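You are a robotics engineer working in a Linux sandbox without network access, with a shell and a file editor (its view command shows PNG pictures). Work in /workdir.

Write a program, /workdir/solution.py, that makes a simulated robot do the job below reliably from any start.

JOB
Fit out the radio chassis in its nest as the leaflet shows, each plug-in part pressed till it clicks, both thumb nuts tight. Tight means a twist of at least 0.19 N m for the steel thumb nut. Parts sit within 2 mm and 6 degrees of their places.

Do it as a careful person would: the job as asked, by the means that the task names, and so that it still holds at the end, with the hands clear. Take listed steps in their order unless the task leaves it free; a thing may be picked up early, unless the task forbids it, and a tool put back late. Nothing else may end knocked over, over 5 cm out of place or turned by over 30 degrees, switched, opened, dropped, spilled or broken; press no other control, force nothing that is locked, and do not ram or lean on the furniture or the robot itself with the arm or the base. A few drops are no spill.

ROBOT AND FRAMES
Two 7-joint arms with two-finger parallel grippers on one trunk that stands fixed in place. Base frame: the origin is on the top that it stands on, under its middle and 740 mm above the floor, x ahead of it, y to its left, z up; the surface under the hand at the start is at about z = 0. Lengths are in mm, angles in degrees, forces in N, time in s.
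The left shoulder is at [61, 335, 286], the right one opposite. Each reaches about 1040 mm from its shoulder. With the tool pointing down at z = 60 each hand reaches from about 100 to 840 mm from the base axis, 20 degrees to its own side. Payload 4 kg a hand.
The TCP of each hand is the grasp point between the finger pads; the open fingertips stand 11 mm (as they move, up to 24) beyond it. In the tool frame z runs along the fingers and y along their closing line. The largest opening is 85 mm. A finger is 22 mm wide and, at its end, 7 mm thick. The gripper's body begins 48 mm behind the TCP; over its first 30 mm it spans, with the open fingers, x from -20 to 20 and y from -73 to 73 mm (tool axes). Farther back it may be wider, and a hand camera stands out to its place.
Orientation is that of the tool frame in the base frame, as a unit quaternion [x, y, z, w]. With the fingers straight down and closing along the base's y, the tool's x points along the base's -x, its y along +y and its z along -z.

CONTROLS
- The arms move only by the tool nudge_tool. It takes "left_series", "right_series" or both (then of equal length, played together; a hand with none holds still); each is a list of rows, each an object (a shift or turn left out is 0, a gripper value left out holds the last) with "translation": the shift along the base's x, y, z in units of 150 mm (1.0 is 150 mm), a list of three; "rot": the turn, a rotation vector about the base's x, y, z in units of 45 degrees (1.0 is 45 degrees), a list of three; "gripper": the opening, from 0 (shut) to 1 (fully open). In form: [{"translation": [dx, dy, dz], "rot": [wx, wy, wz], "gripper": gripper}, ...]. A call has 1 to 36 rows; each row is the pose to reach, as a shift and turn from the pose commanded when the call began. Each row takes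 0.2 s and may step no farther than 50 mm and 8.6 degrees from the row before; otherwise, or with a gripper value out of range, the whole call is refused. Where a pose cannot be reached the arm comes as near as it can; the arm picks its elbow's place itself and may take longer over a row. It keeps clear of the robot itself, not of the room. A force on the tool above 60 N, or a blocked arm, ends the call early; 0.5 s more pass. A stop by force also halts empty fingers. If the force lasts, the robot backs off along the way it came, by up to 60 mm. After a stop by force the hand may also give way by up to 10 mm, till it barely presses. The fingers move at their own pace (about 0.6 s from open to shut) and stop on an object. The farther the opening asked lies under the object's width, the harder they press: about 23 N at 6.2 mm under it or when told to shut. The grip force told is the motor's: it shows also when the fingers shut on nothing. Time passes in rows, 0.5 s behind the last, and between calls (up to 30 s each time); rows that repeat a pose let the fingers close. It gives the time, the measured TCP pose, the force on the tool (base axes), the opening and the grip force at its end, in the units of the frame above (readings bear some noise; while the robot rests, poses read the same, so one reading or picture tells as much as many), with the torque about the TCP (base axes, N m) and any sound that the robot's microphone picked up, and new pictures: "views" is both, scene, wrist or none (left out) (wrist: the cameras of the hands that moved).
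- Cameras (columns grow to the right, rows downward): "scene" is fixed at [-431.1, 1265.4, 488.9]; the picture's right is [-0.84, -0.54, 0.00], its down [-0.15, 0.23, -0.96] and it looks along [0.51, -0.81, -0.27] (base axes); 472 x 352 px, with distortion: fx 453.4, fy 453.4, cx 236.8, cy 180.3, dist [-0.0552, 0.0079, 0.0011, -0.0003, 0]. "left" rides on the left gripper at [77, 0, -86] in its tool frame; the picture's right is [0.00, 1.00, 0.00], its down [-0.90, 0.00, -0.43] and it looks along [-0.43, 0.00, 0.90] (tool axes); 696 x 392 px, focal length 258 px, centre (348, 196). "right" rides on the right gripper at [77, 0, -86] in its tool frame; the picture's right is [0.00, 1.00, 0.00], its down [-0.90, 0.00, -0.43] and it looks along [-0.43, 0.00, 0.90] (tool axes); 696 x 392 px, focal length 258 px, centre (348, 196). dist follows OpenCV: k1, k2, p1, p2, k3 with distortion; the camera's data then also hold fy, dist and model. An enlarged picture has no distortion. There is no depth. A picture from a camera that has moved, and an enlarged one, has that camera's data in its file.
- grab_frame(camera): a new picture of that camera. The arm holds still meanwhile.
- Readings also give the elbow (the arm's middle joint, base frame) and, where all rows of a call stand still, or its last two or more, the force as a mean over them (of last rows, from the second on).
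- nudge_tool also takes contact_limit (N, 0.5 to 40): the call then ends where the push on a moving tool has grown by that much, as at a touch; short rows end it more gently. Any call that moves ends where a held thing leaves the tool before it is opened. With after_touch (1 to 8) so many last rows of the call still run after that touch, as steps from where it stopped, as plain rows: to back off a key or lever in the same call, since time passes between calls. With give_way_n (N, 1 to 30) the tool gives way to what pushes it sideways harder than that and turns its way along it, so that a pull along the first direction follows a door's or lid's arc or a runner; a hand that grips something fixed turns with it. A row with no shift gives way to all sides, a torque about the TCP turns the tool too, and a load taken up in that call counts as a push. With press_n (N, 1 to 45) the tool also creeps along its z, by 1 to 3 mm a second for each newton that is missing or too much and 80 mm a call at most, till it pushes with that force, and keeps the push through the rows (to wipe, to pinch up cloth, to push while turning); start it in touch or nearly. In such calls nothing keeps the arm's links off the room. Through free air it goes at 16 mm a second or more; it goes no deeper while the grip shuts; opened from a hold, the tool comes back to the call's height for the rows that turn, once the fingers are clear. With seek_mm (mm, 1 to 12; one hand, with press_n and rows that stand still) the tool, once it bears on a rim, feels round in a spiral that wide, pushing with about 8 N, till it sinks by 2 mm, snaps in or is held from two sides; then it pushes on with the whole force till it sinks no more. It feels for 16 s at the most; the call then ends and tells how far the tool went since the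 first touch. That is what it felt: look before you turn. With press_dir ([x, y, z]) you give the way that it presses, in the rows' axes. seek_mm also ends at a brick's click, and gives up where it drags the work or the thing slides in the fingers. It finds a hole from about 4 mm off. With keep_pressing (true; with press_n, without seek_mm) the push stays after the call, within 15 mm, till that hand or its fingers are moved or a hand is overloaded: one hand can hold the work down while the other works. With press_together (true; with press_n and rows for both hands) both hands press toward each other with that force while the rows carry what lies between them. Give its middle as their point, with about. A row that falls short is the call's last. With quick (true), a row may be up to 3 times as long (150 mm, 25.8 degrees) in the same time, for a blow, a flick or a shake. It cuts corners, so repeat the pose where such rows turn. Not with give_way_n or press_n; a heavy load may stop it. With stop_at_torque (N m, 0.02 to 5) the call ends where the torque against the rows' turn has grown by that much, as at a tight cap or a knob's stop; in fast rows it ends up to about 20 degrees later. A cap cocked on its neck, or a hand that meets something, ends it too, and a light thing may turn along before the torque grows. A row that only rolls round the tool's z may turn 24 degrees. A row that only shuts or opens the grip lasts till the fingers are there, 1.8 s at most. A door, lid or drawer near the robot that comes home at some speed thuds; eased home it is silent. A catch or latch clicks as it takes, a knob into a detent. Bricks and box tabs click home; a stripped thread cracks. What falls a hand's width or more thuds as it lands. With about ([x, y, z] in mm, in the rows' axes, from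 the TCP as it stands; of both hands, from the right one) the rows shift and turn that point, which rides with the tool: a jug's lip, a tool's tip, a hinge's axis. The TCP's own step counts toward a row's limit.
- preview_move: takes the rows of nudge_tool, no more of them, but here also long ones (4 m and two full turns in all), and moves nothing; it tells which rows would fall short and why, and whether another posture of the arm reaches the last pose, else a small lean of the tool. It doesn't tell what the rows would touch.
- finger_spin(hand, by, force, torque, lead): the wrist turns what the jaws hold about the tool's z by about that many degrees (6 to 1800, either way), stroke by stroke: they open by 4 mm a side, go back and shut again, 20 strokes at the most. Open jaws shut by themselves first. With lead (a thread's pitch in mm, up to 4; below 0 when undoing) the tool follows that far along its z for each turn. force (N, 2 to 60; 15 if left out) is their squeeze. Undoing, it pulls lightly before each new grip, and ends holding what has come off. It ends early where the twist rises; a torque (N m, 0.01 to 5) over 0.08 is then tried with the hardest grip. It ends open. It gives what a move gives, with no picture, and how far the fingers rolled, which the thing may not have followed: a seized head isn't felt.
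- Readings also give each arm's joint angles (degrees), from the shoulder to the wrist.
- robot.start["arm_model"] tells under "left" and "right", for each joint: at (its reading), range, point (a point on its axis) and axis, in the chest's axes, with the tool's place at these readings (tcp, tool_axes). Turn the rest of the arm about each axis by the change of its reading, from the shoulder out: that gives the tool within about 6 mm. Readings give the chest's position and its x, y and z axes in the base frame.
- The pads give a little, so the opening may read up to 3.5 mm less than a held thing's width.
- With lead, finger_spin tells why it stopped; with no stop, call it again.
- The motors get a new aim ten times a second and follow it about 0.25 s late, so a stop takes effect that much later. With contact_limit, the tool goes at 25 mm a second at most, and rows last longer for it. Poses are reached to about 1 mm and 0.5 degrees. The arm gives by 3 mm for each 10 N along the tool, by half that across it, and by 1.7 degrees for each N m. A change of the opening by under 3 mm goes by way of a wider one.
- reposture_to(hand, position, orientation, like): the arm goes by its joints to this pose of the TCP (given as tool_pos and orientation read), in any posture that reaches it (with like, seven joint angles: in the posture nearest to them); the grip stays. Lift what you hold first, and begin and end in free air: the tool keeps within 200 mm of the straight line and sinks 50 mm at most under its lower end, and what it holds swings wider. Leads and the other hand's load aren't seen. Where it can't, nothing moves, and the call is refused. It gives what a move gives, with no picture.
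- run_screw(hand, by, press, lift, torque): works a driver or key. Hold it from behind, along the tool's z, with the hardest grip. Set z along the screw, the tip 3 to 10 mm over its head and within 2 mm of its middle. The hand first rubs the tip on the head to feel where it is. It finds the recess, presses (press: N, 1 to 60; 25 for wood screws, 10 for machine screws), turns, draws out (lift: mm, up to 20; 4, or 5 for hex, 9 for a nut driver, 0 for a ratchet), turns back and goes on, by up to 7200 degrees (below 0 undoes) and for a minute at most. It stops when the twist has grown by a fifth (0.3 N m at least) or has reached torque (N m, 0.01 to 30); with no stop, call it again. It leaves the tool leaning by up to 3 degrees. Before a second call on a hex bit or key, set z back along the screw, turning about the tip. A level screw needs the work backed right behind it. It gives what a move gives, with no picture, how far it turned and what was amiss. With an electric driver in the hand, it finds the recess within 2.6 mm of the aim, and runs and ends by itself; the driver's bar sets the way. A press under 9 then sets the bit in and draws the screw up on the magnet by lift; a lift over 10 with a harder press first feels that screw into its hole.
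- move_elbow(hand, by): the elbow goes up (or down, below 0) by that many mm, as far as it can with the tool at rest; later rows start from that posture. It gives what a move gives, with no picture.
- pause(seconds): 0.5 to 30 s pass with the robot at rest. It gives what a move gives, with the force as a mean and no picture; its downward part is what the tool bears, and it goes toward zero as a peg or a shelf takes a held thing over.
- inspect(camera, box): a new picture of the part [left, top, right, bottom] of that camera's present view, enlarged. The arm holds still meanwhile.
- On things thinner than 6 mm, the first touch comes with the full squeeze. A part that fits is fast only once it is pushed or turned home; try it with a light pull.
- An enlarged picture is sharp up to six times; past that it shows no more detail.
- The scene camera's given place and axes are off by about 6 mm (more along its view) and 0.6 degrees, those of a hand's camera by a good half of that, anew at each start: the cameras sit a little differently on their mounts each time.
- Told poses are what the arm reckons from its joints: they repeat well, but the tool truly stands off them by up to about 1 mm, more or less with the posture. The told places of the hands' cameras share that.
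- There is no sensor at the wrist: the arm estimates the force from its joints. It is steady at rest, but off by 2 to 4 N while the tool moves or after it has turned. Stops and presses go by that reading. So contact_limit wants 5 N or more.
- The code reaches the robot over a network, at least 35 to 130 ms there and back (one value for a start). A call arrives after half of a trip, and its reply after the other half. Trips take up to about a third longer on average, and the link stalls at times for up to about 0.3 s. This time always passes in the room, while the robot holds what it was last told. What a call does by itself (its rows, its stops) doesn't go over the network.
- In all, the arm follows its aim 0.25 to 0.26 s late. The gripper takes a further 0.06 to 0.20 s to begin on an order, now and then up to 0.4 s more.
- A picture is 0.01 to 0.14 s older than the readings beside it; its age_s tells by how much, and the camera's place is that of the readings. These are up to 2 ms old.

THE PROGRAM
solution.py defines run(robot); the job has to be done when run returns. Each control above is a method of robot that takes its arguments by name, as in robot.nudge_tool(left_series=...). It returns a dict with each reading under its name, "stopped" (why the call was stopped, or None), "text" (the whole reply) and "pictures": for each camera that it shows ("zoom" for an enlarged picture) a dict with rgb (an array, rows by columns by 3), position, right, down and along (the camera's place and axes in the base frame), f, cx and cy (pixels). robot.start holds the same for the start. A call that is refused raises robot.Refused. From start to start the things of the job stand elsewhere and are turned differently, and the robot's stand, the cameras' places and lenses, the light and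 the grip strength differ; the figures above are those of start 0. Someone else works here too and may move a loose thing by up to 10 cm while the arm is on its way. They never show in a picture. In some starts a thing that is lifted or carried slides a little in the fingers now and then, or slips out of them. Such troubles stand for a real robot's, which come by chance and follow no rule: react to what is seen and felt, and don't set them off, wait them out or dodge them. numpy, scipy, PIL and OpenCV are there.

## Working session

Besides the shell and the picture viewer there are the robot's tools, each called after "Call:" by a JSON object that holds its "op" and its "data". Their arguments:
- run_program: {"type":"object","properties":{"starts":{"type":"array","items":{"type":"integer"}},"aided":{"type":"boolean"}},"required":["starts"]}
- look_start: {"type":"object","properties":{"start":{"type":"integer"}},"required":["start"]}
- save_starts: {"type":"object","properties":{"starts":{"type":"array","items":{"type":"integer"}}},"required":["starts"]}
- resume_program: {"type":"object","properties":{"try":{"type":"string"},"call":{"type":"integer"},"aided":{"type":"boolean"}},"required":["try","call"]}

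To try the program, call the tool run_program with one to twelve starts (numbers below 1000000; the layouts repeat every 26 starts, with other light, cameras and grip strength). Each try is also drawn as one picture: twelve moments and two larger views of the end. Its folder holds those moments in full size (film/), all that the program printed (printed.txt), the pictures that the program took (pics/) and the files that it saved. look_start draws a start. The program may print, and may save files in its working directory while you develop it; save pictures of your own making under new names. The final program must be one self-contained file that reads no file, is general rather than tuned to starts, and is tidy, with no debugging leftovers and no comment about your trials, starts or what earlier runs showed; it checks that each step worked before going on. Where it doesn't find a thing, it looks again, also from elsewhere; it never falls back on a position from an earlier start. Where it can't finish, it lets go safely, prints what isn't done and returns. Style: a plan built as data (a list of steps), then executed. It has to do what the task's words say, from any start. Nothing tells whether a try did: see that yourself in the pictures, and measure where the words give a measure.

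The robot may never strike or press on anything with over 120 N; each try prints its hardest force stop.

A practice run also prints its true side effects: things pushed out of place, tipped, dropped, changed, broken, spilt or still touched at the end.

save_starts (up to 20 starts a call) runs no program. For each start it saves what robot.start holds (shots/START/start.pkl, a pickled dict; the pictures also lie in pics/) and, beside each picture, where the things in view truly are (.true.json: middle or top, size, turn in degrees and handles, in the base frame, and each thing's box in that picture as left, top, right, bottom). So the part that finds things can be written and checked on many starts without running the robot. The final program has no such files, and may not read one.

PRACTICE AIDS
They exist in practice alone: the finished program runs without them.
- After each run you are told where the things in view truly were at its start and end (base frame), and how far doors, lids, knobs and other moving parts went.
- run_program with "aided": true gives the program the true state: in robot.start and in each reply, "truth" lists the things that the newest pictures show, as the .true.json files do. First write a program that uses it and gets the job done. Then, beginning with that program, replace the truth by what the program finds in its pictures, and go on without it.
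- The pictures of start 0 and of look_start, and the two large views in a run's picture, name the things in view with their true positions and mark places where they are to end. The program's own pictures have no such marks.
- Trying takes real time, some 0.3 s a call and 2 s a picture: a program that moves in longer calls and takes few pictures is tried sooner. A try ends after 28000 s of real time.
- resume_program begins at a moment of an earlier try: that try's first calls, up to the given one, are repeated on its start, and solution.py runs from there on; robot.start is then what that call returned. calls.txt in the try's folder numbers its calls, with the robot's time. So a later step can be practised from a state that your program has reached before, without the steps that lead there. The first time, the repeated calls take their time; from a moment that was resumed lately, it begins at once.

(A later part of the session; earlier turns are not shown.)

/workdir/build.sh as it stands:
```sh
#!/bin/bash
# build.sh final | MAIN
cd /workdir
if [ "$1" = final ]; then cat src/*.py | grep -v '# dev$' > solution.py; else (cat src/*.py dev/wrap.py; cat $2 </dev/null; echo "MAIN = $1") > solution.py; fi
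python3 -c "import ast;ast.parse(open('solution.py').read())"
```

```bash
cd /workdir && cat src/j_job.py; cat dev/wrap.py; cat dev/mock.py
```

```text
# ---------------------------------------------------------------- the job

NUDGES = [(0, 0), (0, 0), (1.3, 0), (-1.3, 0), (0, 1), (0, -1)]
NUT_TORQUE = 0.22       # N m, a little over what counts as tight


class Job(Cell):
    """Carries out the steps of the plan."""

    def prepare(self):
        self.survey([CHASSIS], self.room.bench[:3, 3], 100)
        self.chassis, self.board, self.last_place = self.room.things[0], None, None
        self.chassis.fitted = True
        for arm in sorted(self.arms.values(), key=lambda arm: gap(arm.pose, self.chassis.pose)[0]):
            self.calibrate(arm, self.chassis)
        self.survey([step.kind for step in PLAN])
        keep("room", (self.room.bench, self.room.leaflet, [(t.kind.name, t.pose) for t in self.room.things], self.cells, self.seen_bare))  # dev

    def do(self, step):
        """Fits one part; after a trouble it tidies up, looks for the part and begins anew."""
        for _ in range(8):
            try:
                self.survey([other.kind for other in PLAN if other.kind is step.kind], self.last_place)
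                thing, transfer, final = self.choose(step)
                note("STEP", step.title, transfer.take.side, "pitch", round(tilt_of(transfer.grasp.pose)), "cost", round(transfer.cost), "final", final, thing.pose[:3, 3])  # dev
                arm = self.take(thing, transfer)
                self.travel(transfer.leave)
                if not final:
                    self.set_down(arm, transfer.goal)
                    continue
                getattr(self, step.action)(arm, step, inverse(self.chassis.pose) @ transfer.goal)
                return
            except Trouble as trouble:
                note("TROUBLE", trouble)  # dev
                last = trouble
                self.recover()
        raise last

    def recover(self):
        """Frees the hands: a load goes back to where it was taken from."""
        for arm in self.arms.values():
            arm.rest()
            if arm.load and arm.opening < 0.5 * min(arm.load.kind.size):
                thing, arm.load = arm.load, None
                thing.pose = arm.pose @ arm.held
                self.lose(thing)
            if arm.pose[2, 3] < 130:
                arm.rise(135 - arm.pose[2, 3], 10)
            if arm.load:
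                take = self.taken
                self.travel(Station(arm.side, take.poses[::-1], take.joints[::-1], take.hand, 0))
                self.set_down(arm, arm.load.pose)

    def choose(self, step):
        """The part to take, how to move it, and whether that move fits it or only brings it nearer."""
        goal, options = self.chassis.pose @ at(*step.place), []
        postures = {side: arm.joints for side, arm in self.arms.items()}
        for thing in [thing for thing in self.room.things if thing.kind is step.kind and not thing.fitted]:
            planner = Planner(self.room, thing, self.shunned, postures)
            transfer = planner.direct(thing.pose, goal, step.action)
            options += [(transfer.cost, thing, transfer, True)] if transfer else []
            easiest = planner.easiest_take() if not transfer or transfer.cost > 30 else None
            if easiest and (not transfer or easiest[0] + 25 < transfer.cost):
                transfer = planner.via_bench(*easiest, self.free_spots(thing), goal, step.action)
                options += [(transfer.cost + 20, thing, transfer, False)] if transfer else []
        if not options:
            raise Trouble(f"the {step.kind.name} is out of reach")
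        return min(options, key=lambda option: option[0])[1:]

    def free_spots(self, thing):
        """Places on the bench with room for a thing and the fingers, spread out, those near the chassis first."""
        needed = np.hypot(*thing.kind.size[:2]) / 2 + 25
        taken = self.cells[~self.seen_bare & (np.linalg.norm(self.cells - thing.pose[:3, 3], axis=1) > needed - 15)]
        free = ((cdist(self.cells, taken).min(1) > needed - 5) & on_bench(self.room.bench, self.cells, needed + 20)
                & (Space(self.room.solids(without=thing)[1:]).distance(self.cells + 5 * Z) > needed))
        spots = []
        for cell in sorted(self.cells[free], key=lambda cell: np.linalg.norm(cell - self.chassis.pose[:3, 3])):
            if all(np.linalg.norm(cell - spot) > 70 for spot in spots):
                spots.append(cell)
        return spots[:20]

    def take(self, thing, transfer):
        """Grips a thing where a close look shows it, and lifts it."""
        kind, grasp = thing.kind, transfer.grasp
        arm = self.travel(transfer.take)
        arm.grip(grasp.width + 12)
        view = self.look(arm, apply(thing.pose, kind.outer(10)), without=thing)
        score, pose = find_again(view, kind, thing.pose)
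        note("hover", kind.name, score, filled(view, kind, pose), (pose - thing.pose)[:3, 3], gap(pose, thing.pose)[1])  # dev
        keep("hover", (view, kind.name, thing.pose, pose))  # dev
        if score < 0.8 * RECOGNISED:
            self.lose(thing)
            raise Trouble(f"the {kind.name} is no longer where it was")
        moved, thing.pose, tool = max(gap(pose, thing.pose)), pose, pose @ grasp.pose
        if moved > 8:
            raise Trouble(f"the {kind.name} has been moved")
        arm.move(shifted(tool, 22 * Z))
        if arm.feel(tool, 7, 3):
            self.shunned.append((arm.side, transfer.take.poses[0]))
            raise Trouble(f"the fingers met something beside the {kind.name}")
        arm.grip(0)
        if abs(arm.opening - grasp.width) > 2.5:
            arm.grip(grasp.width + 12)
            raise Trouble(f"the fingers did not close on the {kind.name}")
        self.taken = transfer.take
        miss = inverse(arm.pose) @ tool
        arm.load, arm.held = thing, pose_of(miss[:3, 3] * [1, 0, 1], turn_of(miss) * Y) @ inverse(grasp.pose)
        arm.rise(CARRY_HEIGHT)
        return arm

    def lose(self, thing):
        self.room.things.remove(thing)
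        self.last_place = thing.pose[:3, 3]

    def let_go(self, arm, pose, fitted):
        thing, arm.load = arm.load, None
        thing.pose, thing.fitted = pose, fitted
        arm.grip(arm.opening + 6)
        arm.rise(max(35, CARRY_HEIGHT - pose[2, 3]))

    def set_down(self, arm, goal):
        """Stands the load on the bench."""
        self.check_load(arm)
        tool = goal @ inverse(arm.held)
        arm.move(shifted(tool, 38 * Z))
        arm.feel(shifted(tool, 6 * Z), 6, 4)
        arm.feel(shifted(tool, -4 * Z), 6, 1.5)
        height = (arm.pose @ arm.held)[2, 3] - goal[2, 3]
        note("set down", height)  # dev
        if height > 4:
            raise Trouble("something is in the way on the bench")
        self.let_go(arm, goal, False)

    def check_load(self, arm):
        """Looks at the load, and corrects how it is held if it has slid."""
        thing, kind = arm.load, arm.load.kind
        view = self.close_view(arm, thing)
        slack = (3, 0.2, 3, 0.3, 4, 0.3) if kind.size[0] > 100 else (0.01, 0.2, 4, 0.01, 0.01, 0.3)
        grip = at(*apply(inverse(arm.held), fingertip(arm.opening) * Z - 5 * Z))
        grip[:3, :3] = arm.held[:3, :3].T

        def place(x, _=None):
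            return arm.pose @ arm.held @ grip @ pose_of(x[:3], x[3:]) @ inverse(grip)

        x, quality = fit([view], kind.shape, place, slack, (4, 3, 2, 1.4, 1, 0.6, 0.4))
        note("in hand", kind.name, x, quality)  # dev
        keep("held", (view, kind.name, arm.pose, arm.held, arm.opening))  # dev
        if kind.size[0] > 100 or x[2] > 2:
            arm.held = inverse(arm.pose) @ place(x)
        return view

    def close_view(self, arm, thing):
        view = arm.picture(apply(arm.pose @ arm.held, thing.kind.outer(25)))
        return view.compare(arm.bench)

    def plug(self, arm, step, place):
        """Presses the load into its socket till it clicks."""
        kind = step.kind
        arm.move(shifted(arm.chassis @ place @ inverse(arm.held), 35 * Z))
        view = self.check_load(arm)
        for thing in self.room.things:
            if thing.fitted and thing is not self.board and thing is not self.chassis:
                view.hide(apply(thing.pose, thing.kind.outer()), 1)
        view.hide(apply(arm.pose @ arm.held, kind.outer()), 1.5)
        board, quality = refine([view], BOARD.shape, arm.chassis @ self.board_place, (0.7, 0.7, 0.3, 0.1, 0.1, 0.2), (1.5, 1, 0.6, 0.4))
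        note("board", (inverse(arm.chassis @ self.board_place) @ board)[:3, 3], quality)  # dev
        seat = board @ at(z=-BOARD_LEVEL) @ place
        for nudge in NUDGES:
            tool = seat @ at(*nudge) @ inverse(arm.held)
            arm.move(shifted(tool, (kind.rim + 2.5) * Z), 12)
            arm.sounds.clear()
            for force in (9, 14, 19, 23):
                (arm.feel if force < 10 else arm.push)(shifted(tool, -9 * Z), force, 1)
                height = (arm.pose @ arm.held)[2, 3] - seat[2, 3]
                note("plug", nudge, force, round(height, 1), (inverse(seat) @ arm.pose @ arm.held)[:2, 3], arm.sounds)  # dev
                if "snap" in arm.sounds:
                    self.let_go(arm, seat, True)
                    self.verify(arm, seat, kind)  # dev
                    return
                if height > kind.rim - (1.1 if force < 10 else 2.0):
                    break
        raise Trouble(f"the {kind.name} does not click into its socket")

    def verify(self, arm, seat, kind):  # dev
        view = arm.picture(apply(seat, kind.outer(10))).compare(arm.bench)  # dev
        keep("seated", (view, kind.name, seat))  # dev
        note("seated", kind.name, arm.sounds)  # dev

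    def thread_on(self, arm, step, place, rest):
        """Lowers the load over the studs till it rests at about that height over its place; gives its seat."""
        seat = arm.chassis @ place
        above = STUD_TOP + 3 - seat[2, 3]
        arm.move(shifted(seat @ inverse(arm.held), (above + 4) * Z))
        self.check_load(arm)
        for nudge in NUDGES:
            tool = seat @ at(*nudge) @ inverse(arm.held)
            arm.move(shifted(tool, above * Z), 12)
            if not arm.feel(shifted(tool, max(rest + 2, above - 10) * Z), 6, 1.5):
                if not arm.feel(shifted(tool, (rest + 2) * Z), 7, 3):
                    arm.feel(shifted(tool, (rest - 5) * Z), 7, 1.5)
            height = (arm.pose @ arm.held)[2, 3] - seat[2, 3]
            note("thread on", nudge, round(height, 1), (inverse(seat) @ arm.pose @ arm.held)[:2, 3])  # dev
            if height < rest + 1.5:
                return seat
        raise Trouble(f"the {step.kind.name} does not go over the studs")

    def lay(self, arm, step, place):
        thing = arm.load
        seat = self.thread_on(arm, step, place, 0)
        self.let_go(arm, seat, True)
        if step.kind is BOARD:
            view = arm.picture(apply(seat, BOARD.outer(4)))
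            pose, quality = refine([view], BOARD.shape, seat, (1, 1, 3, 1, 1, 1), (2, 1.4, 1, 0.6, 0.4))
            self.board, self.board_place = thing, inverse(arm.chassis) @ pose
            note("board seated", self.board_place[:3, 3], turn_of(self.board_place), quality)  # dev
            self.board_place = at(*self.board_place[:2, 3], BOARD_LEVEL, yaw_of(self.board_place))
        else:  # dev
            self.verify(arm, seat, step.kind)  # dev

    def screw(self, arm, step, place):
        thing = arm.load
        seat = self.thread_on(arm, step, place, 6.6)
        thing.pose, thing.fitted, arm.load = seat, True, None
        tool = seat @ inverse(arm.held)
        for turn, torque in ((1080, 0.2), (1080, 0.2), (720, NUT_TORQUE), (720, NUT_TORQUE)):
            reply = arm.call("finger_spin", hand=arm.side, by=turn, force=15, torque=torque, lead=1.0)
            arm.aim = arm.reading
            view = arm.picture(apply(seat, NUT.outer(8)))
            pose, quality = refine([view], NUT.shape, shifted(seat, 3 * Z), (0.2, 0.2, 4, 0.01, 0.01, 0.01), (4, 3, 2, 1, 0.6, 0.4))
            height = pose[2, 3] - seat[2, 3]
            note("spun", height, quality, arm.pose[:3, 3] - tool[:3, 3], reply["text"][-300:].replace("\n", " | "))  # dev
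            keep("nut", (view, seat))  # dev
            centred = arm.pose.copy()
            centred[:3, 3] = tool[:3, 3] + (np.clip(height, 0, 6.6) + 2) * Z
            arm.move(centred)
            if "torque asked" in reply["text"] and height < 1.2:
                arm.call("finger_spin", hand=arm.side, by=120, force=15, torque=0.3, lead=0.0)
                arm.aim = arm.reading
                return arm.rise(40)
        raise Trouble("the nut does not come tight")


def run(robot):
    job = Job(robot)
    job.prepare()
    for step in PLAN:
        try:  # dev
            job.do(step)
        except Trouble as trouble:  # dev
            print("FAILED", step.title, trouble)  # dev
    print("done")  # dev


# ---- development wrapper
import pickle, time, traceback
np.set_printoptions(precision=2, suppress=True, linewidth=200)
LOG = None; NOW = [0.0]; COUNT = [0]; CALLS = [0]; TRUTH = [None]
def note(*a):
    LOG.write(f"[{NOW[0]:.0f} #{CALLS[0]}] " + " ".join(str(x) for x in a).replace('np.float64', '').replace('np.float32', '').replace('array', '') + "\n"); LOG.flush()
def slim(x):
    if isinstance(x, View):
        return dict(view=1, jpg=cv2.imencode('.png', x.rgb.astype(np.uint8))[1], told=x.told, pose=x.pose, f=x.f, middle=x.middle, hidden=np.packbits(x.hidden > 0),
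                    bench=None if x.tints is None else tint_of(x.soft[0, 0]) - x.tints[0, 0])
    if isinstance(x, np.ndarray) and x.dtype == bool and x.ndim == 2: return dict(bits=np.packbits(x), shape=x.shape)
    if isinstance(x, (list, tuple)): return [slim(y) for y in x]
    return x
def keep(name, data):
    COUNT[0] += 1
    pickle.dump((slim(data), TRUTH[0]), open(f"{COUNT[0]:03d}_{name}.pkl", "wb")); note("   kept", f"{COUNT[0]:03d}_{name}")
class Proxy:
    def __init__(s, robot): s.r = robot; s.start = robot.start; s.Refused = robot.Refused
    def __getattr__(s, name):
        def call(**k):
            side = k.get('hand') or k.get('camera') or ('left' if 'left_series' in k else 'right' if 'right_series' in k else s.side)
            s.side = side
            try: r = getattr(s.r, name)(**k)
            except s.r.Refused as e:
                note('   REFUSED', name, k.get('position'), k.get('like'), e); raise
            NOW[0] = r.get('t', NOW[0]); CALLS[0] += 1; TRUTH[0] = r.get('truth', TRUTH[0])
            if name not in ('grab_frame', 'inspect', 'pause'):
                extra = [l for l in r['text'].split('\n') if not l.startswith(('left_', 'right_', 'chest', 't:', 'stopped in', 'left joints', 'right joints', 'truth'))]
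                rows = k.get(side + '_series')
                what = f"{np.array(rows[-1].get('translation', [0, 0, 0])) * 150} g={rows[0].get('gripper', -1 / 85) * 85:.0f} lim={k.get('contact_limit')}" if rows else np.round(k['like']).astype(int) if 'like' in k else {a: b for a, b in k.items() if a != 'hand'}
                note('     ', side[0], name[:5], what, '->', r[side + '_tool_pos'], 'w', r[side + '_grip_width'], 'F', r[side + '_contact_force'], *([np.round(r[side + '_joint angles']).astype(int)] if not rows else []), (r['stopped'] or '')[:150], *extra)
            return r
        return call
plain_run = globals().get('run')
def survey_only(robot):
    cell = Cell(robot)
    cell.survey([CHASSIS], cell.room.bench[:3, 3], 100)
    chassis = cell.room.things[0]
    for arm in sorted(cell.arms.values(), key=lambda arm: np.linalg.norm((arm.pose - chassis.pose)[:2, 3])): cell.calibrate(arm, chassis)
    try: cell.survey([step.kind for step in PLAN])
    finally:
        pickle.dump((cell.room.bench, cell.room.leaflet, [(t.kind.name, t.pose) for t in cell.room.things], cell.cells, cell.seen_bare), open('room.pkl', 'wb'))
        print('found', len(cell.room.things), 'at', NOW[0])
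def run(robot):
    global LOG
    LOG = open('log.txt', 'w'); t = time.time()
    try: MAIN(Proxy(robot))
    except Exception as e: print('CRASH', repr(e)[:200]); note(traceback.format_exc())
    print('robot time', NOW[0], 'real', round(time.time() - t), 'cpu', round(time.process_time()))
"""A crude stand-in robot, to shake out programming errors."""
import sys,os
SRC=os.environ.get('SRC','/workdir/solution.py');src=open(SRC).read();exec(compile(src,SRC,'exec'))
import json,glob
KINDS={s.kind.name:s.kind for s in PLAN};KINDS['chassis']=CHASSIS
BEN=np.array([172,158,128.]);rng=np.random.default_rng(0)
def rgb_of(t):
    b=tint_of(BEN)+t;g=b[2]-(b[0]+b[1])/3;return np.clip(np.exp([g+b[0],g,g+b[1]])-8,0,255)
class Refused(Exception): pass
class Mock:
    Refused=Refused
    def __init__(s,start,room=None):
        s.start=pickle.load(open(f'/workdir/shots/{start}/start.pkl','rb'));s.t=0
        s.B,s.L=pickle.load(open('/workdir/dev/rooms.pkl','rb'))[start]
        s.q={h:np.array(s.start[h+'_joint angles']) for h in SHOULDER};s.T={h:links(h,s.q[h])[2][0] for h in SHOULDER};s.w={h:85. for h in SHOULDER};s.held={h:None for h in SHOULDER}
        for h in SHOULDER: s.start[h+'_tool_pos']=s.T[h][:3,3].tolist()
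        s.ch=s.B@at(-60,0,0,-90);s.things=[Thing(CHASSIS,s.ch)];seen=[]
        if room: s.things=[Thing(KINDS[n],p) for n,p in room];s.ch=s.things[0].pose
        else:
          for c in('scene','left','right'):
            for t in json.load(open(f'/workdir/shots/{start}/pics/000_{c}.true.json'))['things']:
                if t['name'] in KINDS and t['centre'] not in seen: seen.append(t['centre']);s.things.append(Thing(KINDS[t['name']],at(*t['centre'][:2],12 if t['name']==BOARD.name and t['centre'][2]>20 else 0,t['yaw'])))
          for k in set(x.kind for x in PLAN):
            while sum(t.kind is k for t in s.things)<sum(x.kind is k for x in PLAN):
                p=s.B@at(rng.uniform(-250,130),rng.uniform(-450,450),0,rng.uniform(0,360));r=Room(s.B,s.L);r.things=s.things
                if Space(r.solids()[1:]).distance(p[:3,3]+5*Z)>k.size[0]/2+25 and min(np.linalg.norm(p[:2,3]-x[:2]) for x in SHOULDER.values())<650: s.things.append(Thing(k,p))
        s.spun={};s.calls=0;s.events={}
    def reply(s,stopped=None,text=''):
        s.calls+=1
        if s.calls in s.events: s.events[s.calls](s)
        r=dict(stopped=stopped,text=text,t=s.t)
        for h in SHOULDER:
            r.update({h+'_tool_pos':s.T[h][:3,3].round(1).tolist(),h+'_orientation':Rotation.from_matrix(s.T[h][:3,:3]).as_quat(),h+'_joint angles':s.q[h],h+'_grip_width':round(s.w[h],1),h+'_contact_force':[0,0,0]})
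        return r
    def set(s,h,T,q=None):
        s.T[h]=T
        if q is None:
            c=[j for j in(joints_for(h,T,sw) for sw in range(-60,61,10)) if j is not None];q=min(c,key=lambda j:abs(j-s.q[h])[:6].max()) if c else s.q[h]
        s.q[h]=q
        if s.held[h]: s.held[h][0].pose=T@s.held[h][1]
    def reposture_to(s,hand,position,orientation,like):
        T=pose_of(position);T[:3,:3]=Rotation.from_quat(orientation).as_matrix();s.t+=1.5+abs(np.array(like)-s.q[hand]).max()/16;s.set(hand,T,np.array(like));return s.reply()
    def pause(s,seconds): s.t+=seconds;return s.reply()
    def floor(s,th):
        p=(inverse(s.ch)@th.pose)[:3,3]
        for st in PLAN:
            if st.kind is th.kind and np.hypot(*(p-st.place)[:2])<1.2: return st.place[2]+(6.6 if st.kind is NUT else 0)
        return (30 if abs(p[:2]).max()<70 else 0)+th.pose[2,3]-apply(th.pose,th.kind.outer())[:,2].min()
    def nudge_tool(s,left_series=None,right_series=None,contact_limit=None,**k):
        h='left' if left_series else 'right';rows=left_series or right_series;T0=s.T[h];s.t+=.7+.2*len(rows);prev=np.zeros(3);assert len(rows)<=36;text=''
        for r in rows:
            d=np.array(r.get('translation',[0,0,0]))*150;assert np.linalg.norm(d-prev)<=50;prev=d
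            T=pose_of(turn=np.array(r.get('rot',[0,0,0]))*45)@T0;T[:3,3]=T0[:3,3]+d;s.set(h,T,s.q[h])
            if s.held[h] and contact_limit:
                th=s.held[h][0];f=s.floor(th)
                if th.pose[2,3]<f: s.set(h,shifted(T,(f-th.pose[2,3])*Z));return s.reply('touch','heard: snap' if f==SOCKET_LEVEL and th.kind is not SPACER else '')
            if 'gripper' in r:
                g=r['gripper']*85;assert 0<=g<=85
                if g>s.w[h]: s.held[h]=None
                s.w[h]=g
                for th in s.things[1:]:
                    x,y,l,w,lo,hi=th.kind.blocks[-1];c=apply(inverse(T)@th.pose,corners((x-l/2,y-w/2,lo),(x+l/2,y+w/2,hi)))
                    if g==0 and c[:,0].min()<5 and c[:,0].max()>-5 and abs(c[:,1].mean())<6 and c[:,2].min()<22 and c[:,2].max()>10:
                        s.w[h]=w if th.kind.symmetry==30 else np.ptp(c[:,1]);s.held[h]=th,at(0,-c[:,1].mean())@inverse(T)@th.pose
        s.set(h,T);return s.reply()
    def finger_spin(s,hand,by,force,torque,lead):
        th=min((t for t in s.things if t.kind is NUT),key=lambda t:gap(t.pose,s.T[hand])[0]);s.held[hand]=None;s.w[hand]=33
        d=min(by/360*1.05,th.pose[2,3]-NUT_LEVEL);th.pose=shifted(th.pose,-d*Z);s.t+=d*29;s.set(hand,shifted(s.T[hand],-.65*d*Z))
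        return s.reply(text='the twist at the wrist rose to the torque asked for' if th.pose[2,3]<NUT_LEVEL+.01 else '')
    def grab_frame(s,camera): return {'pictures':{camera:s.render(camera,257.7,348,196)}}
    def inspect(s,camera,box):
        l,t,r,b=box;assert 0<=l<r<=696 and 0<=t<b<=392;k=min(696/(r-l),392/(b-t))
        return {'pictures':{'zoom':s.render(camera,257.7*k,348+(348-(l+r)/2)*k,196+(196-(t+b)/2)*k)}}
    def render(s,h,f,cx,cy):
        C=s.T[h]@CAMERA;p=dict(rgb=np.zeros((392,696,3),np.uint8),right=C[:3,0],down=C[:3,1],along=C[:3,2],position=C[:3,3],f=f,cx=cx,cy=cy)
        v=View(p);im=np.full((392,696,3),150,np.uint8)
        def fill(P,col):
            if ((P-v.eye)@C[:3,2]).min()>10 and abs(v.project(P)).max()<1e4: cv2.fillConvexPoly(im,cv2.convexHull(np.rint(v.project(P)*16).astype(np.int32)),[float(c) for c in col],cv2.LINE_8,4)
            else: im[v.cover(P,0)>0]=col
        fill(apply(s.B,corners((-400,-600,0),(400,600,0))),BEN)
        bl=[]
        for th in s.things:
            for i,b in enumerate(th.kind.blocks): bl.append((th,b,i))
        def key(e): th,b,i=e;return (apply(th.pose,(0,0,b[5]))[2] if th.kind in(CHASSIS,BOARD) and i==0 else 100+apply(th.pose,(0,0,b[4]))[2])
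        for th,b,i in sorted(bl,key=key):
            if np.linalg.norm(th.pose[:3,3]-v.eye)>900: continue
            so=block_solid(th.pose,*b);P=apply(so.pose,corners(-np.array(so.half),so.half));col=rgb_of(th.kind.tint)*(1 if i==0 else 1.15 if th.kind is not BOARD else 2)
            if th.kind.symmetry==30:
                ring=np.array([apply(th.pose@at(yaw=a),[(b[2]/2*(.936 if th.kind is NUT else 1),0,z) for z in(b[4]+7*(th.kind is NUT),b[5])]) for a in range(0,360,10)])
                fill(ring.reshape(-1,3),col*.75);fill(ring[:,1],col);fill(np.array([apply(th.pose@at(yaw=a),(3.3,0,b[5])) for a in range(0,360,10)]),col*.3)
            else:
                for ax in range(3):
                    for sg in(1,-1):
                        n=sg*so.pose[:3,ax];F=P[(P-so.pose[:3,3])@n>0]
                        if (v.eye-F[0])@n>0: fill(F,np.clip(col*(1 if n[2]>.7 else .62+.15*abs(n[0])),0,255))
            if th.kind in(CHASSIS,BOARD,BRIDGE) and i==0:
                if th.kind is CHASSIS:
                    for r,c in(((0,0,178,150,25,25),.75),((0,0,172.6,144.1,14,14),1.15)): fill(block_solid(th.pose,*r).points(),np.clip(col*c,0,255))
                    for x,y in((77,60),(-77,60),(77,-60),(-77,-60),(0,45),(0,-45),(0,0)): fill(np.array([apply(th.pose@at(x,y,0,a),(5,0,20)) for a in range(0,360,20)]),col*.7)
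                    fill(apply(th.pose,RED_PIN+corners((-2,-2,0),(2,2,0))),(200,30,30))
                if th.kind is BOARD:
                    for k,x,y in SOCKETS:
                        fill(block_solid(th.pose,x,y,k.size[0]+5.8,k.size[1]+5.8,k.rim+1.6,k.rim+1.6).points(),(220,220,220));fill(block_solid(th.pose,x,y,k.size[0]+1,k.size[1]+1,k.rim+1.6,k.rim+1.6).points(),col)
        fill(apply(s.L,LEAFLET_SHEET),(215,212,200))
        p['rgb']=np.clip(cv2.GaussianBlur(im,(0,0),.7)+rng.normal(0,1.5,im.shape),0,255).astype(np.uint8);s.t+=0;return p
    def report(s):
        bad=[st.title for st in PLAN if not any(t.kind is st.kind and np.linalg.norm((inverse(s.ch)@t.pose)[:3,3]-st.place)<1.5 for t in s.things)];print('not in place:',bad)
if __name__=='__main__':
    for a in sys.argv[1:]:
        d=f'/tmp/mock_{a.replace("/","_")}';os.system(f'rm -rf {d}; mkdir -p {d}')
        if a.isdigit(): m=Mock(int(a))
        else:
            r=pickle.load(open(glob.glob(f'/workdir/runs/{a}/*room.pkl')[0],'rb'));r=r if len(r)>2 else r[0];m=Mock(int(a.split('start')[1])%26,r[2]);m.B,m.L=r[0],r[1]
        os.chdir(d);print('==',a);run(m);m.report()
```

```bash
cd /workdir && cat /tmp/mock_all.txt | cut -c1-220 | head -120; ls runs
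```

```text
== 2
CRASH Trouble('not found: yellow phone connector, gold shield can, white spacer')
robot time 202.11419002849672 real 31 cpu 31
not in place: ['board onto the studs, red ring over the red pin', 'brown power connector into its socket', 'grey speaker connector into its socket', 'yellow phone connector into its socket', 'silver tuner into its socket
== 3
CRASH Trouble('not found: white spacer')
robot time 183.66675804812786 real 22 cpu 53
not in place: ['board onto the studs, red ring over the red pin', 'brown power connector into its socket', 'grey speaker connector into its socket', 'yellow phone connector into its socket', 'silver tuner into its socket
== 4
done
robot time 1366.0349260445694 real 46 cpu 100
not in place: []
== 5
done
robot time 1206.2793100412362 real 48 cpu 147
not in place: []
== 6
CRASH Trouble('not found: hold-down bridge')
robot time 210.7513393496672 real 24 cpu 171
not in place: ['board onto the studs, red ring over the red pin', 'brown power connector into its socket', 'grey speaker connector into its socket', 'yellow phone connector into its socket', 'silver tuner into its socket
== 7
done
robot time 1214.9812187324521 real 46 cpu 217
not in place: []
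== 8
done
robot time 1144.7792482963343 real 47 cpu 263
not in place: []
== 9
done
robot time 1342.844010407511 real 64 cpu 326
not in place: []
== 10
FAILED orange relay into its socket the orange relay is out of reach
done
robot time 1290.8652263364447 real 433 cpu 752
not in place: ['orange relay into its socket']
== 11
CRASH Trouble('not found: hold-down bridge')
robot time 231.96641031279398 real 30 cpu 782
not in place: ['board onto the studs, red ring over the red pin', 'brown power connector into its socket', 'grey speaker connector into its socket', 'yellow phone connector into its socket', 'silver tuner into its socket
== 12
done
robot time 1248.5536970227859 real 53 cpu 834
not in place: []
== 13
done
robot time 1113.4547099196232 real 48 cpu 883
not in place: []
== 14
CRASH Trouble('not found: silver tuner, blue wireless module, gold shield can, black heat sink, orange relay, green blade fuse, red blade fuse, hold-down bridge, steel thumb nut')
robot time 152.7463440908253 real 21 cpu 904
not in place: ['board onto the studs, red ring over the red pin', 'brown power connector into its socket', 'grey speaker connector into its socket', 'yellow phone connector into its socket', 'silver tuner into its socket
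== 15
CRASH Trouble('not found: grey speaker connector, black heat sink')
robot time 187.41454362042106 real 23 cpu 927
not in place: ['board onto the studs, red ring over the red pin', 'brown power connector into its socket', 'grey speaker connector into its socket', 'yellow phone connector into its socket', 'silver tuner into its socket
== 16
done
robot time 1201.5644310896753 real 106 cpu 1032
not in place: []
== 17
done
robot time 1194.686149554276 real 49 cpu 1081
not in place: []
== 18
done
robot time 1110.9660279618324 real 39 cpu 1120
not in place: []
== 19
done
robot time 1176.868015543587 real 45 cpu 1164
not in place: []
== 20
CRASH Trouble('not found: hold-down bridge')
robot time 205.80540058469992 real 28 cpu 1193
not in place: ['board onto the studs, red ring over the red pin', 'brown power connector into its socket', 'grey speaker connector into its socket', 'yellow phone connector into its socket', 'silver tuner into its socket
== 21
FAILED red blade fuse into its socket the red blade fuse is out of reach
done
robot time 1330.5896843294902 real 112 cpu 1304
not in place: ['red blade fuse into its socket']
== 22
FAILED board onto the studs, red ring over the red pin the green main board is no longer where it was
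CRASH AttributeError("'Job' object has no attribute 'board_place'")
robot time 467.3160946506828 real 66 cpu 1370
not in place: ['board onto the studs, red ring over the red pin', 'brown power connector into its socket', 'grey speaker connector into its socket', 'yellow phone connector into its socket', 'silver tuner into its socket
== 23
done
robot time 1260.2118917995442 real 57 cpu 1426
not in place: []
== 24
CRASH Trouble('not found: hold-down bridge')
robot time 200.3310110276696 real 32 cpu 1458
not in place: ['board onto the studs, red ring over the red pin', 'brown power connector into its socket', 'grey speaker connector into its socket', 'yellow phone connector into its socket', 'silver tuner into its socket
== 25
done
robot time 1254.1661726432853 real 52 cpu 1510
not in place: []
002_start1
004_start0
005_start1
006_start1
007_start1
008_start1
009_start1
010_start1
011_start1
012_start1
013_start1
014_start1
015_start1
016_start1
017_start1
018_start0
018_start14
018_start4
019_start0
020_start0
021_start1
022_start1
023_start4
```

```bash
cd /workdir && cat dev/lib.py dev/lg.sh dev/h1.py dev/b1.py dev/b2.py; grep -v "^\[[0-9]* #[0-9]*\]    " /tmp/mock_2/log.txt | cut -c1-200 | head -70
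```

```text
import sys,pickle,glob,json,time,os
sys.path.insert(0,'/workdir/dev')
exec(compile(''.join(open(f).read() for f in sorted(glob.glob('/workdir/src/*.py'))),'/workdir/all.py','exec'))
open('/workdir/all.py','w').write(''.join(open(f).read() for f in sorted(glob.glob('/workdir/src/*.py'))))
np.set_printoptions(precision=2,suppress=True,linewidth=170)
def load(f): return pickle.load(open(f,'rb'))
KINDS={s.kind.name:s.kind for s in PLAN}
def true_things(s):
    out=[]
    for c in('scene','left','right'):
        for t in json.load(open(f'/workdir/shots/{s}/pics/000_{c}.true.json'))['things']:
            if not any(u['name']==t['name'] and u['centre']==t['centre'] for u in out): out.append(t)
    return out
def draw(view,shape,pose,sc=2,im=None,col=(255,0,255)):
    if im is None: im=cv2.resize(view.rgb[:,:,::-1].astype(np.uint8),None,fx=sc,fy=sc,interpolation=cv2.INTER_CUBIC)
    rows,px,n=view.outline(shape,pose)
    for p in px[view.shows(px)]: cv2.circle(im,tuple(np.rint((p+.5)*sc-.5).astype(int)),1,col,-1)
    return im
def note(*a): pass
def keep(*a): pass
def fat(x):
    if isinstance(x,dict) and 'view' in x:
        v=View(dict(rgb=cv2.imdecode(x['jpg'],1),right=x['told'][:3,0],down=x['told'][:3,1],along=x['told'][:3,2],position=x['told'][:3,3],f=x['f'],cx=x['middle'][0]+.5,cy=x['middle'][1]+.5))
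        v.pose=x['pose'];v.hidden=np.unpackbits(x['hidden'])[:v.hidden.size].reshape(v.hidden.shape)
        if x['bench'] is not None: v.tints=tint_of(v.soft)-x['bench'];v.bare=is_bare(v.tints)
        return v
    if isinstance(x,dict) and 'bits' in x: return np.unpackbits(x['bits'])[:np.prod(x['shape'])].reshape(x['shape'])>0
    if isinstance(x,list): return [fat(y) for y in x]
    return x
def kept(f):
    d,t=load(f);return fat(d),t
KINDS['chassis']=CHASSIS
#!/bin/bash
grep -v '^\S* \S*       \|kept' /workdir/runs/$1/log.txt | sed 's/[()]//g; s/\([0-9]\.[0-9][0-9]\)[0-9]*/\1/g; s/  */ /g' | cut -c1-${2:-190}
from lib import *
ims=[]
for n in sys.argv[2:]:
    f=glob.glob(f'/workdir/runs/{sys.argv[1]}*/{n}_*.pkl')[0];d,t=kept(f);v=d[0]
    if 'held' in f: im=draw(v,KINDS[d[1]].shape,d[2]@d[3],sc=1)
    elif 'hover' in f: im=draw(v,KINDS[d[1]].shape,d[3],sc=1)
    elif 'seated' in f: im=draw(v,KINDS[d[1]].shape,d[2],sc=1)
    else: im=v.rgb[:,:,::-1].astype(np.uint8).copy()
    cv2.putText(im,os.path.basename(f)[:-4],(5,20),0,.7,(0,0,255),2);ims.append(im)
while len(ims)%3: ims.append(ims[0]*0)
cv2.imwrite('/workdir/pics/m.png',np.vstack([np.hstack(ims[i:i+3]) for i in range(0,len(ims),3)]))
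from lib import *
ims=[]
for n in sys.argv[2:]:
    (v,layer,res),_=kept(glob.glob(f'/workdir/runs/{sys.argv[1]}/{n}_blob.pkl')[0])
    s,p,name=max(res,key=lambda r:r[0])
    im=v.rgb[:,:,::-1].astype(np.uint8).copy()
    if p is not None: im=draw(v,KINDS[name].shape,p,sc=1)
    cs,_=cv2.findContours((layer&~v.bare).astype(np.uint8),cv2.RETR_LIST,cv2.CHAIN_APPROX_NONE);cv2.drawContours(im,cs,-1,(0,255,255),1)
    im[v.hidden>0]//=2
    px=np.argwhere(layer&~v.bare)[:,::-1]
    print(n,name,round(s,2),'median tint',np.median(v.read(v.tints,px),0), None if p is None else (settle(v,KINDS[name],p,1)[1],filled(v,KINDS[name],p),apartness(v,KINDS[name],p), np.median(v.read(v.tints,v.project(top_points(KINDS[name],p))),0)))
    ims.append(im)
while len(ims)%3: ims.append(ims[0]*0)
cv2.imwrite('/workdir/pics/m.png',np.vstack([np.hstack(ims[i:i+3]) for i in range(0,len(ims),3)]))
from lib import *
from multiprocessing import Pool
K=list(dict.fromkeys([s.kind for s in PLAN]))
def one(f):
    (v,layer,res),_=kept(f)
    old=max(res,key=lambda r:r[0])
    r=sorted([(*recognise(v,k,layer),k) for k in K],key=lambda r:-r[0])
    s,p,k=r[0]
    return ' '.join(map(str,(f.split('/')[-2][:3],f[-12:-9],'old',old[2][:10],round(old[0],2),'new',[(k.name[:10],round(float(s),2)) for s,p,k in r[:2]], '' if p is None else np.round([settle(v,k,p,1)[1],filled(v,k,p) or 0,apartness(v,k,p)],2))))
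fs=[f for a in sys.argv[1:] for f in sorted(glob.glob(f'/workdir/runs/{a}*/*_blob.pkl'))[1:]]
with Pool(os.cpu_count()) as p: print('\n'.join(p.map(one,fs)))
[4 #4] identify [263.33 110.99  10.  ] [('chassis', (0.78))]
[4 #4] scan [] [336.51 118.72] [607.82 189.74]
[30 #16] calibrate [ 0.21 -0.02  0.03  0.11  0.12  0.56  0.06 -0.03 -0.01] 0.7487928023026137
[30 #16] chassis [276.42 118.33   0.  ] -90.0937434766837 [(-0.2835276), (6.2781305)]
[79 #29] calibrate [-0.01 -0.01 -0.01 -0.01 -0.06  0.46  0.01  0.    0.  ] 0.740141243514405
[79 #29] chassis [276.41 118.34   0.  ] -90.10437437066385 [(6.459339), (-0.14180279)]
[84 #33] identify [302.53 518.3   10.  ] []
[84 #33] scan ['green main board', 'brown power connector', 'grey speaker connector', 'yellow phone connector', 'silver tuner', 'blue wireless module', 'gold shield can', 'black heat sink', 'orange re
[100 #38] scan ['green main board', 'brown power connector', 'grey speaker connector', 'yellow phone connector', 'silver tuner', 'blue wireless module', 'gold shield can', 'black heat sink', 'orange r
[117 #44] identify [279.66 381.68  10.  ] [('green main board', (0.46)), ('grey speaker connector', (0.07)), ('silver tuner', (0.05)), ('white spacer', (0.03)), ('hold-down bridge', (0.08))]
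[117 #45] identify [ 316.34 -159.73   10.  ] [('blue wireless module', (0.58))]
[117 #46] identify [158.02 112.61  10.  ] [('grey speaker connector', (0.27)), ('silver tuner', (0.86)), ('white spacer', (0.16)), ('hold-down bridge', (0.05)), ('steel thumb nut', (0.09))]
[117 #47] identify [182.58 479.57  10.  ] [('brown power connector', (0.84)), ('orange relay', (0.46))]
[117 #48] identify [ 214.58 -103.61   10.  ] [('orange relay', (0.92))]
[117 #49] identify [316.51 -49.21  10.  ] [('grey speaker connector', (0.1)), ('white spacer', (0.07)), ('steel thumb nut', (0.12))]
[117 #50] identify [142.59 568.38  10.  ] [('grey speaker connector', (0.88)), ('black heat sink', (0.17)), ('white spacer', (0.11)), ('steel thumb nut', (0.1))]
[117 #51] identify [117.99 -29.34  10.  ] [('white spacer', (0.11)), ('steel thumb nut', (0.93))]
[117 #52] identify [247.09 526.1   10.  ] [('white spacer', (0.85)), ('steel thumb nut', (0.06))]
[117 #52] scan ['yellow phone connector', 'gold shield can', 'black heat sink', 'orange relay', 'green blade fuse', 'red blade fuse', 'white spacer', 'hold-down bridge', 'steel thumb nut'] [336.73 119
[126 #57] identify [381.41 -58.78  10.  ] [('white spacer', (0.05)), ('hold-down bridge', (0.39)), ('steel thumb nut', (0.07))]
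[126 #58] identify [ 517.57 -111.31   10.  ] [('black heat sink', (0.74))]
[126 #59] identify [439.97  58.83  10.  ] [('red blade fuse', (0.98))]
[126 #60] identify [ 389.52 -259.21   10.  ] [('orange relay', (0.97))]
[126 #61] identify [ 469.75 -329.98   10.  ] [('green blade fuse', (0.97))]
[126 #61] scan ['yellow phone connector', 'gold shield can', 'white spacer', 'hold-down bridge', 'steel thumb nut'] [336.37 118.37] [617.16 181.33]
[136 #65] scan ['yellow phone connector', 'gold shield can', 'white spacer', 'hold-down bridge', 'steel thumb nut'] [336.38 118.37] [617.16 181.31]
[140 #68] scan ['yellow phone connector', 'gold shield can', 'white spacer', 'hold-down bridge', 'steel thumb nut'] [336.38 118.37] [617.21 181.42]
[144 #72] identify [438.4  465.24  10.  ] [('yellow phone connector', (0.26)), ('gold shield can', (0.06))]
[144 #72] scan ['yellow phone connector', 'gold shield can', 'white spacer', 'hold-down bridge', 'steel thumb nut'] [336.1  118.89] [615.94 177.03]
[155 #76] scan ['yellow phone connector', 'gold shield can', 'white spacer', 'hold-down bridge', 'steel thumb nut'] [336.12 118.69] [616.07 177.36]
[167 #80] scan ['yellow phone connector', 'gold shield can', 'white spacer', 'hold-down bridge', 'steel thumb nut'] [335.63 119.24] [616.09 177.39]
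[174 #84] identify [420.81 458.28  10.  ] [('yellow phone connector', (0.28)), ('gold shield can', (0.07))]
[174 #85] identify [519.86 388.74  10.  ] [('gold shield can', (0.08))]
[174 #85] scan ['yellow phone connector', 'gold shield can', 'white spacer', 'hold-down bridge', 'steel thumb nut'] [336.15 120.11] [616.47 174.3 ]
[181 #89] identify [382.9  -56.84  10.  ] [('white spacer', (0.08)), ('hold-down bridge', (0.47)), ('steel thumb nut', (0.15))]
[181 #90] identify [429.55 153.93  10.  ] [('white spacer', (0.11)), ('steel thumb nut', (0.92))]
[181 #90] scan ['yellow phone connector', 'gold shield can', 'white spacer'] [336.46 120.13] [608.19 187.59]
[188 #93] scan ['yellow phone connector', 'gold shield can', 'white spacer'] [336.27 120.02] [608.18 187.85]
[195 #96] scan ['yellow phone connector', 'gold shield can', 'white spacer'] [335.66 120.19] [608.2  187.77]
[202 #99] scan ['yellow phone connector', 'gold shield can', 'white spacer'] [335.72 120.32] [608.14 187.57]
[202 #99] Traceback (most recent call last):
  File "/tmp/sol_mock.py", line 1689, in run
    try: MAIN(Proxy(robot))
         ~~~~^^^^^^^^^^^^^^
  File "/tmp/sol_mock.py", line 1634, in run
    job.prepare()
    ~~~~~~~~~~~^^
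  File "/tmp/sol_mock.py", line 1405, in prepare
    self.survey([step.kind for step in PLAN])
    ~~~~~~~~~~~^^^^^^^^^^^^^^^^^^^^^^^^^^^^^^
  File "/tmp/sol_mock.py", line 1307, in survey
    raise Trouble("not found: " + ", ".join(kind.name for kind in self.missing(kinds)))
Trouble: not found: yellow phone connector, gold shield can, white spacer
```

```bash
cd /workdir && ./build.sh survey_only
```

```text
(no output)
```

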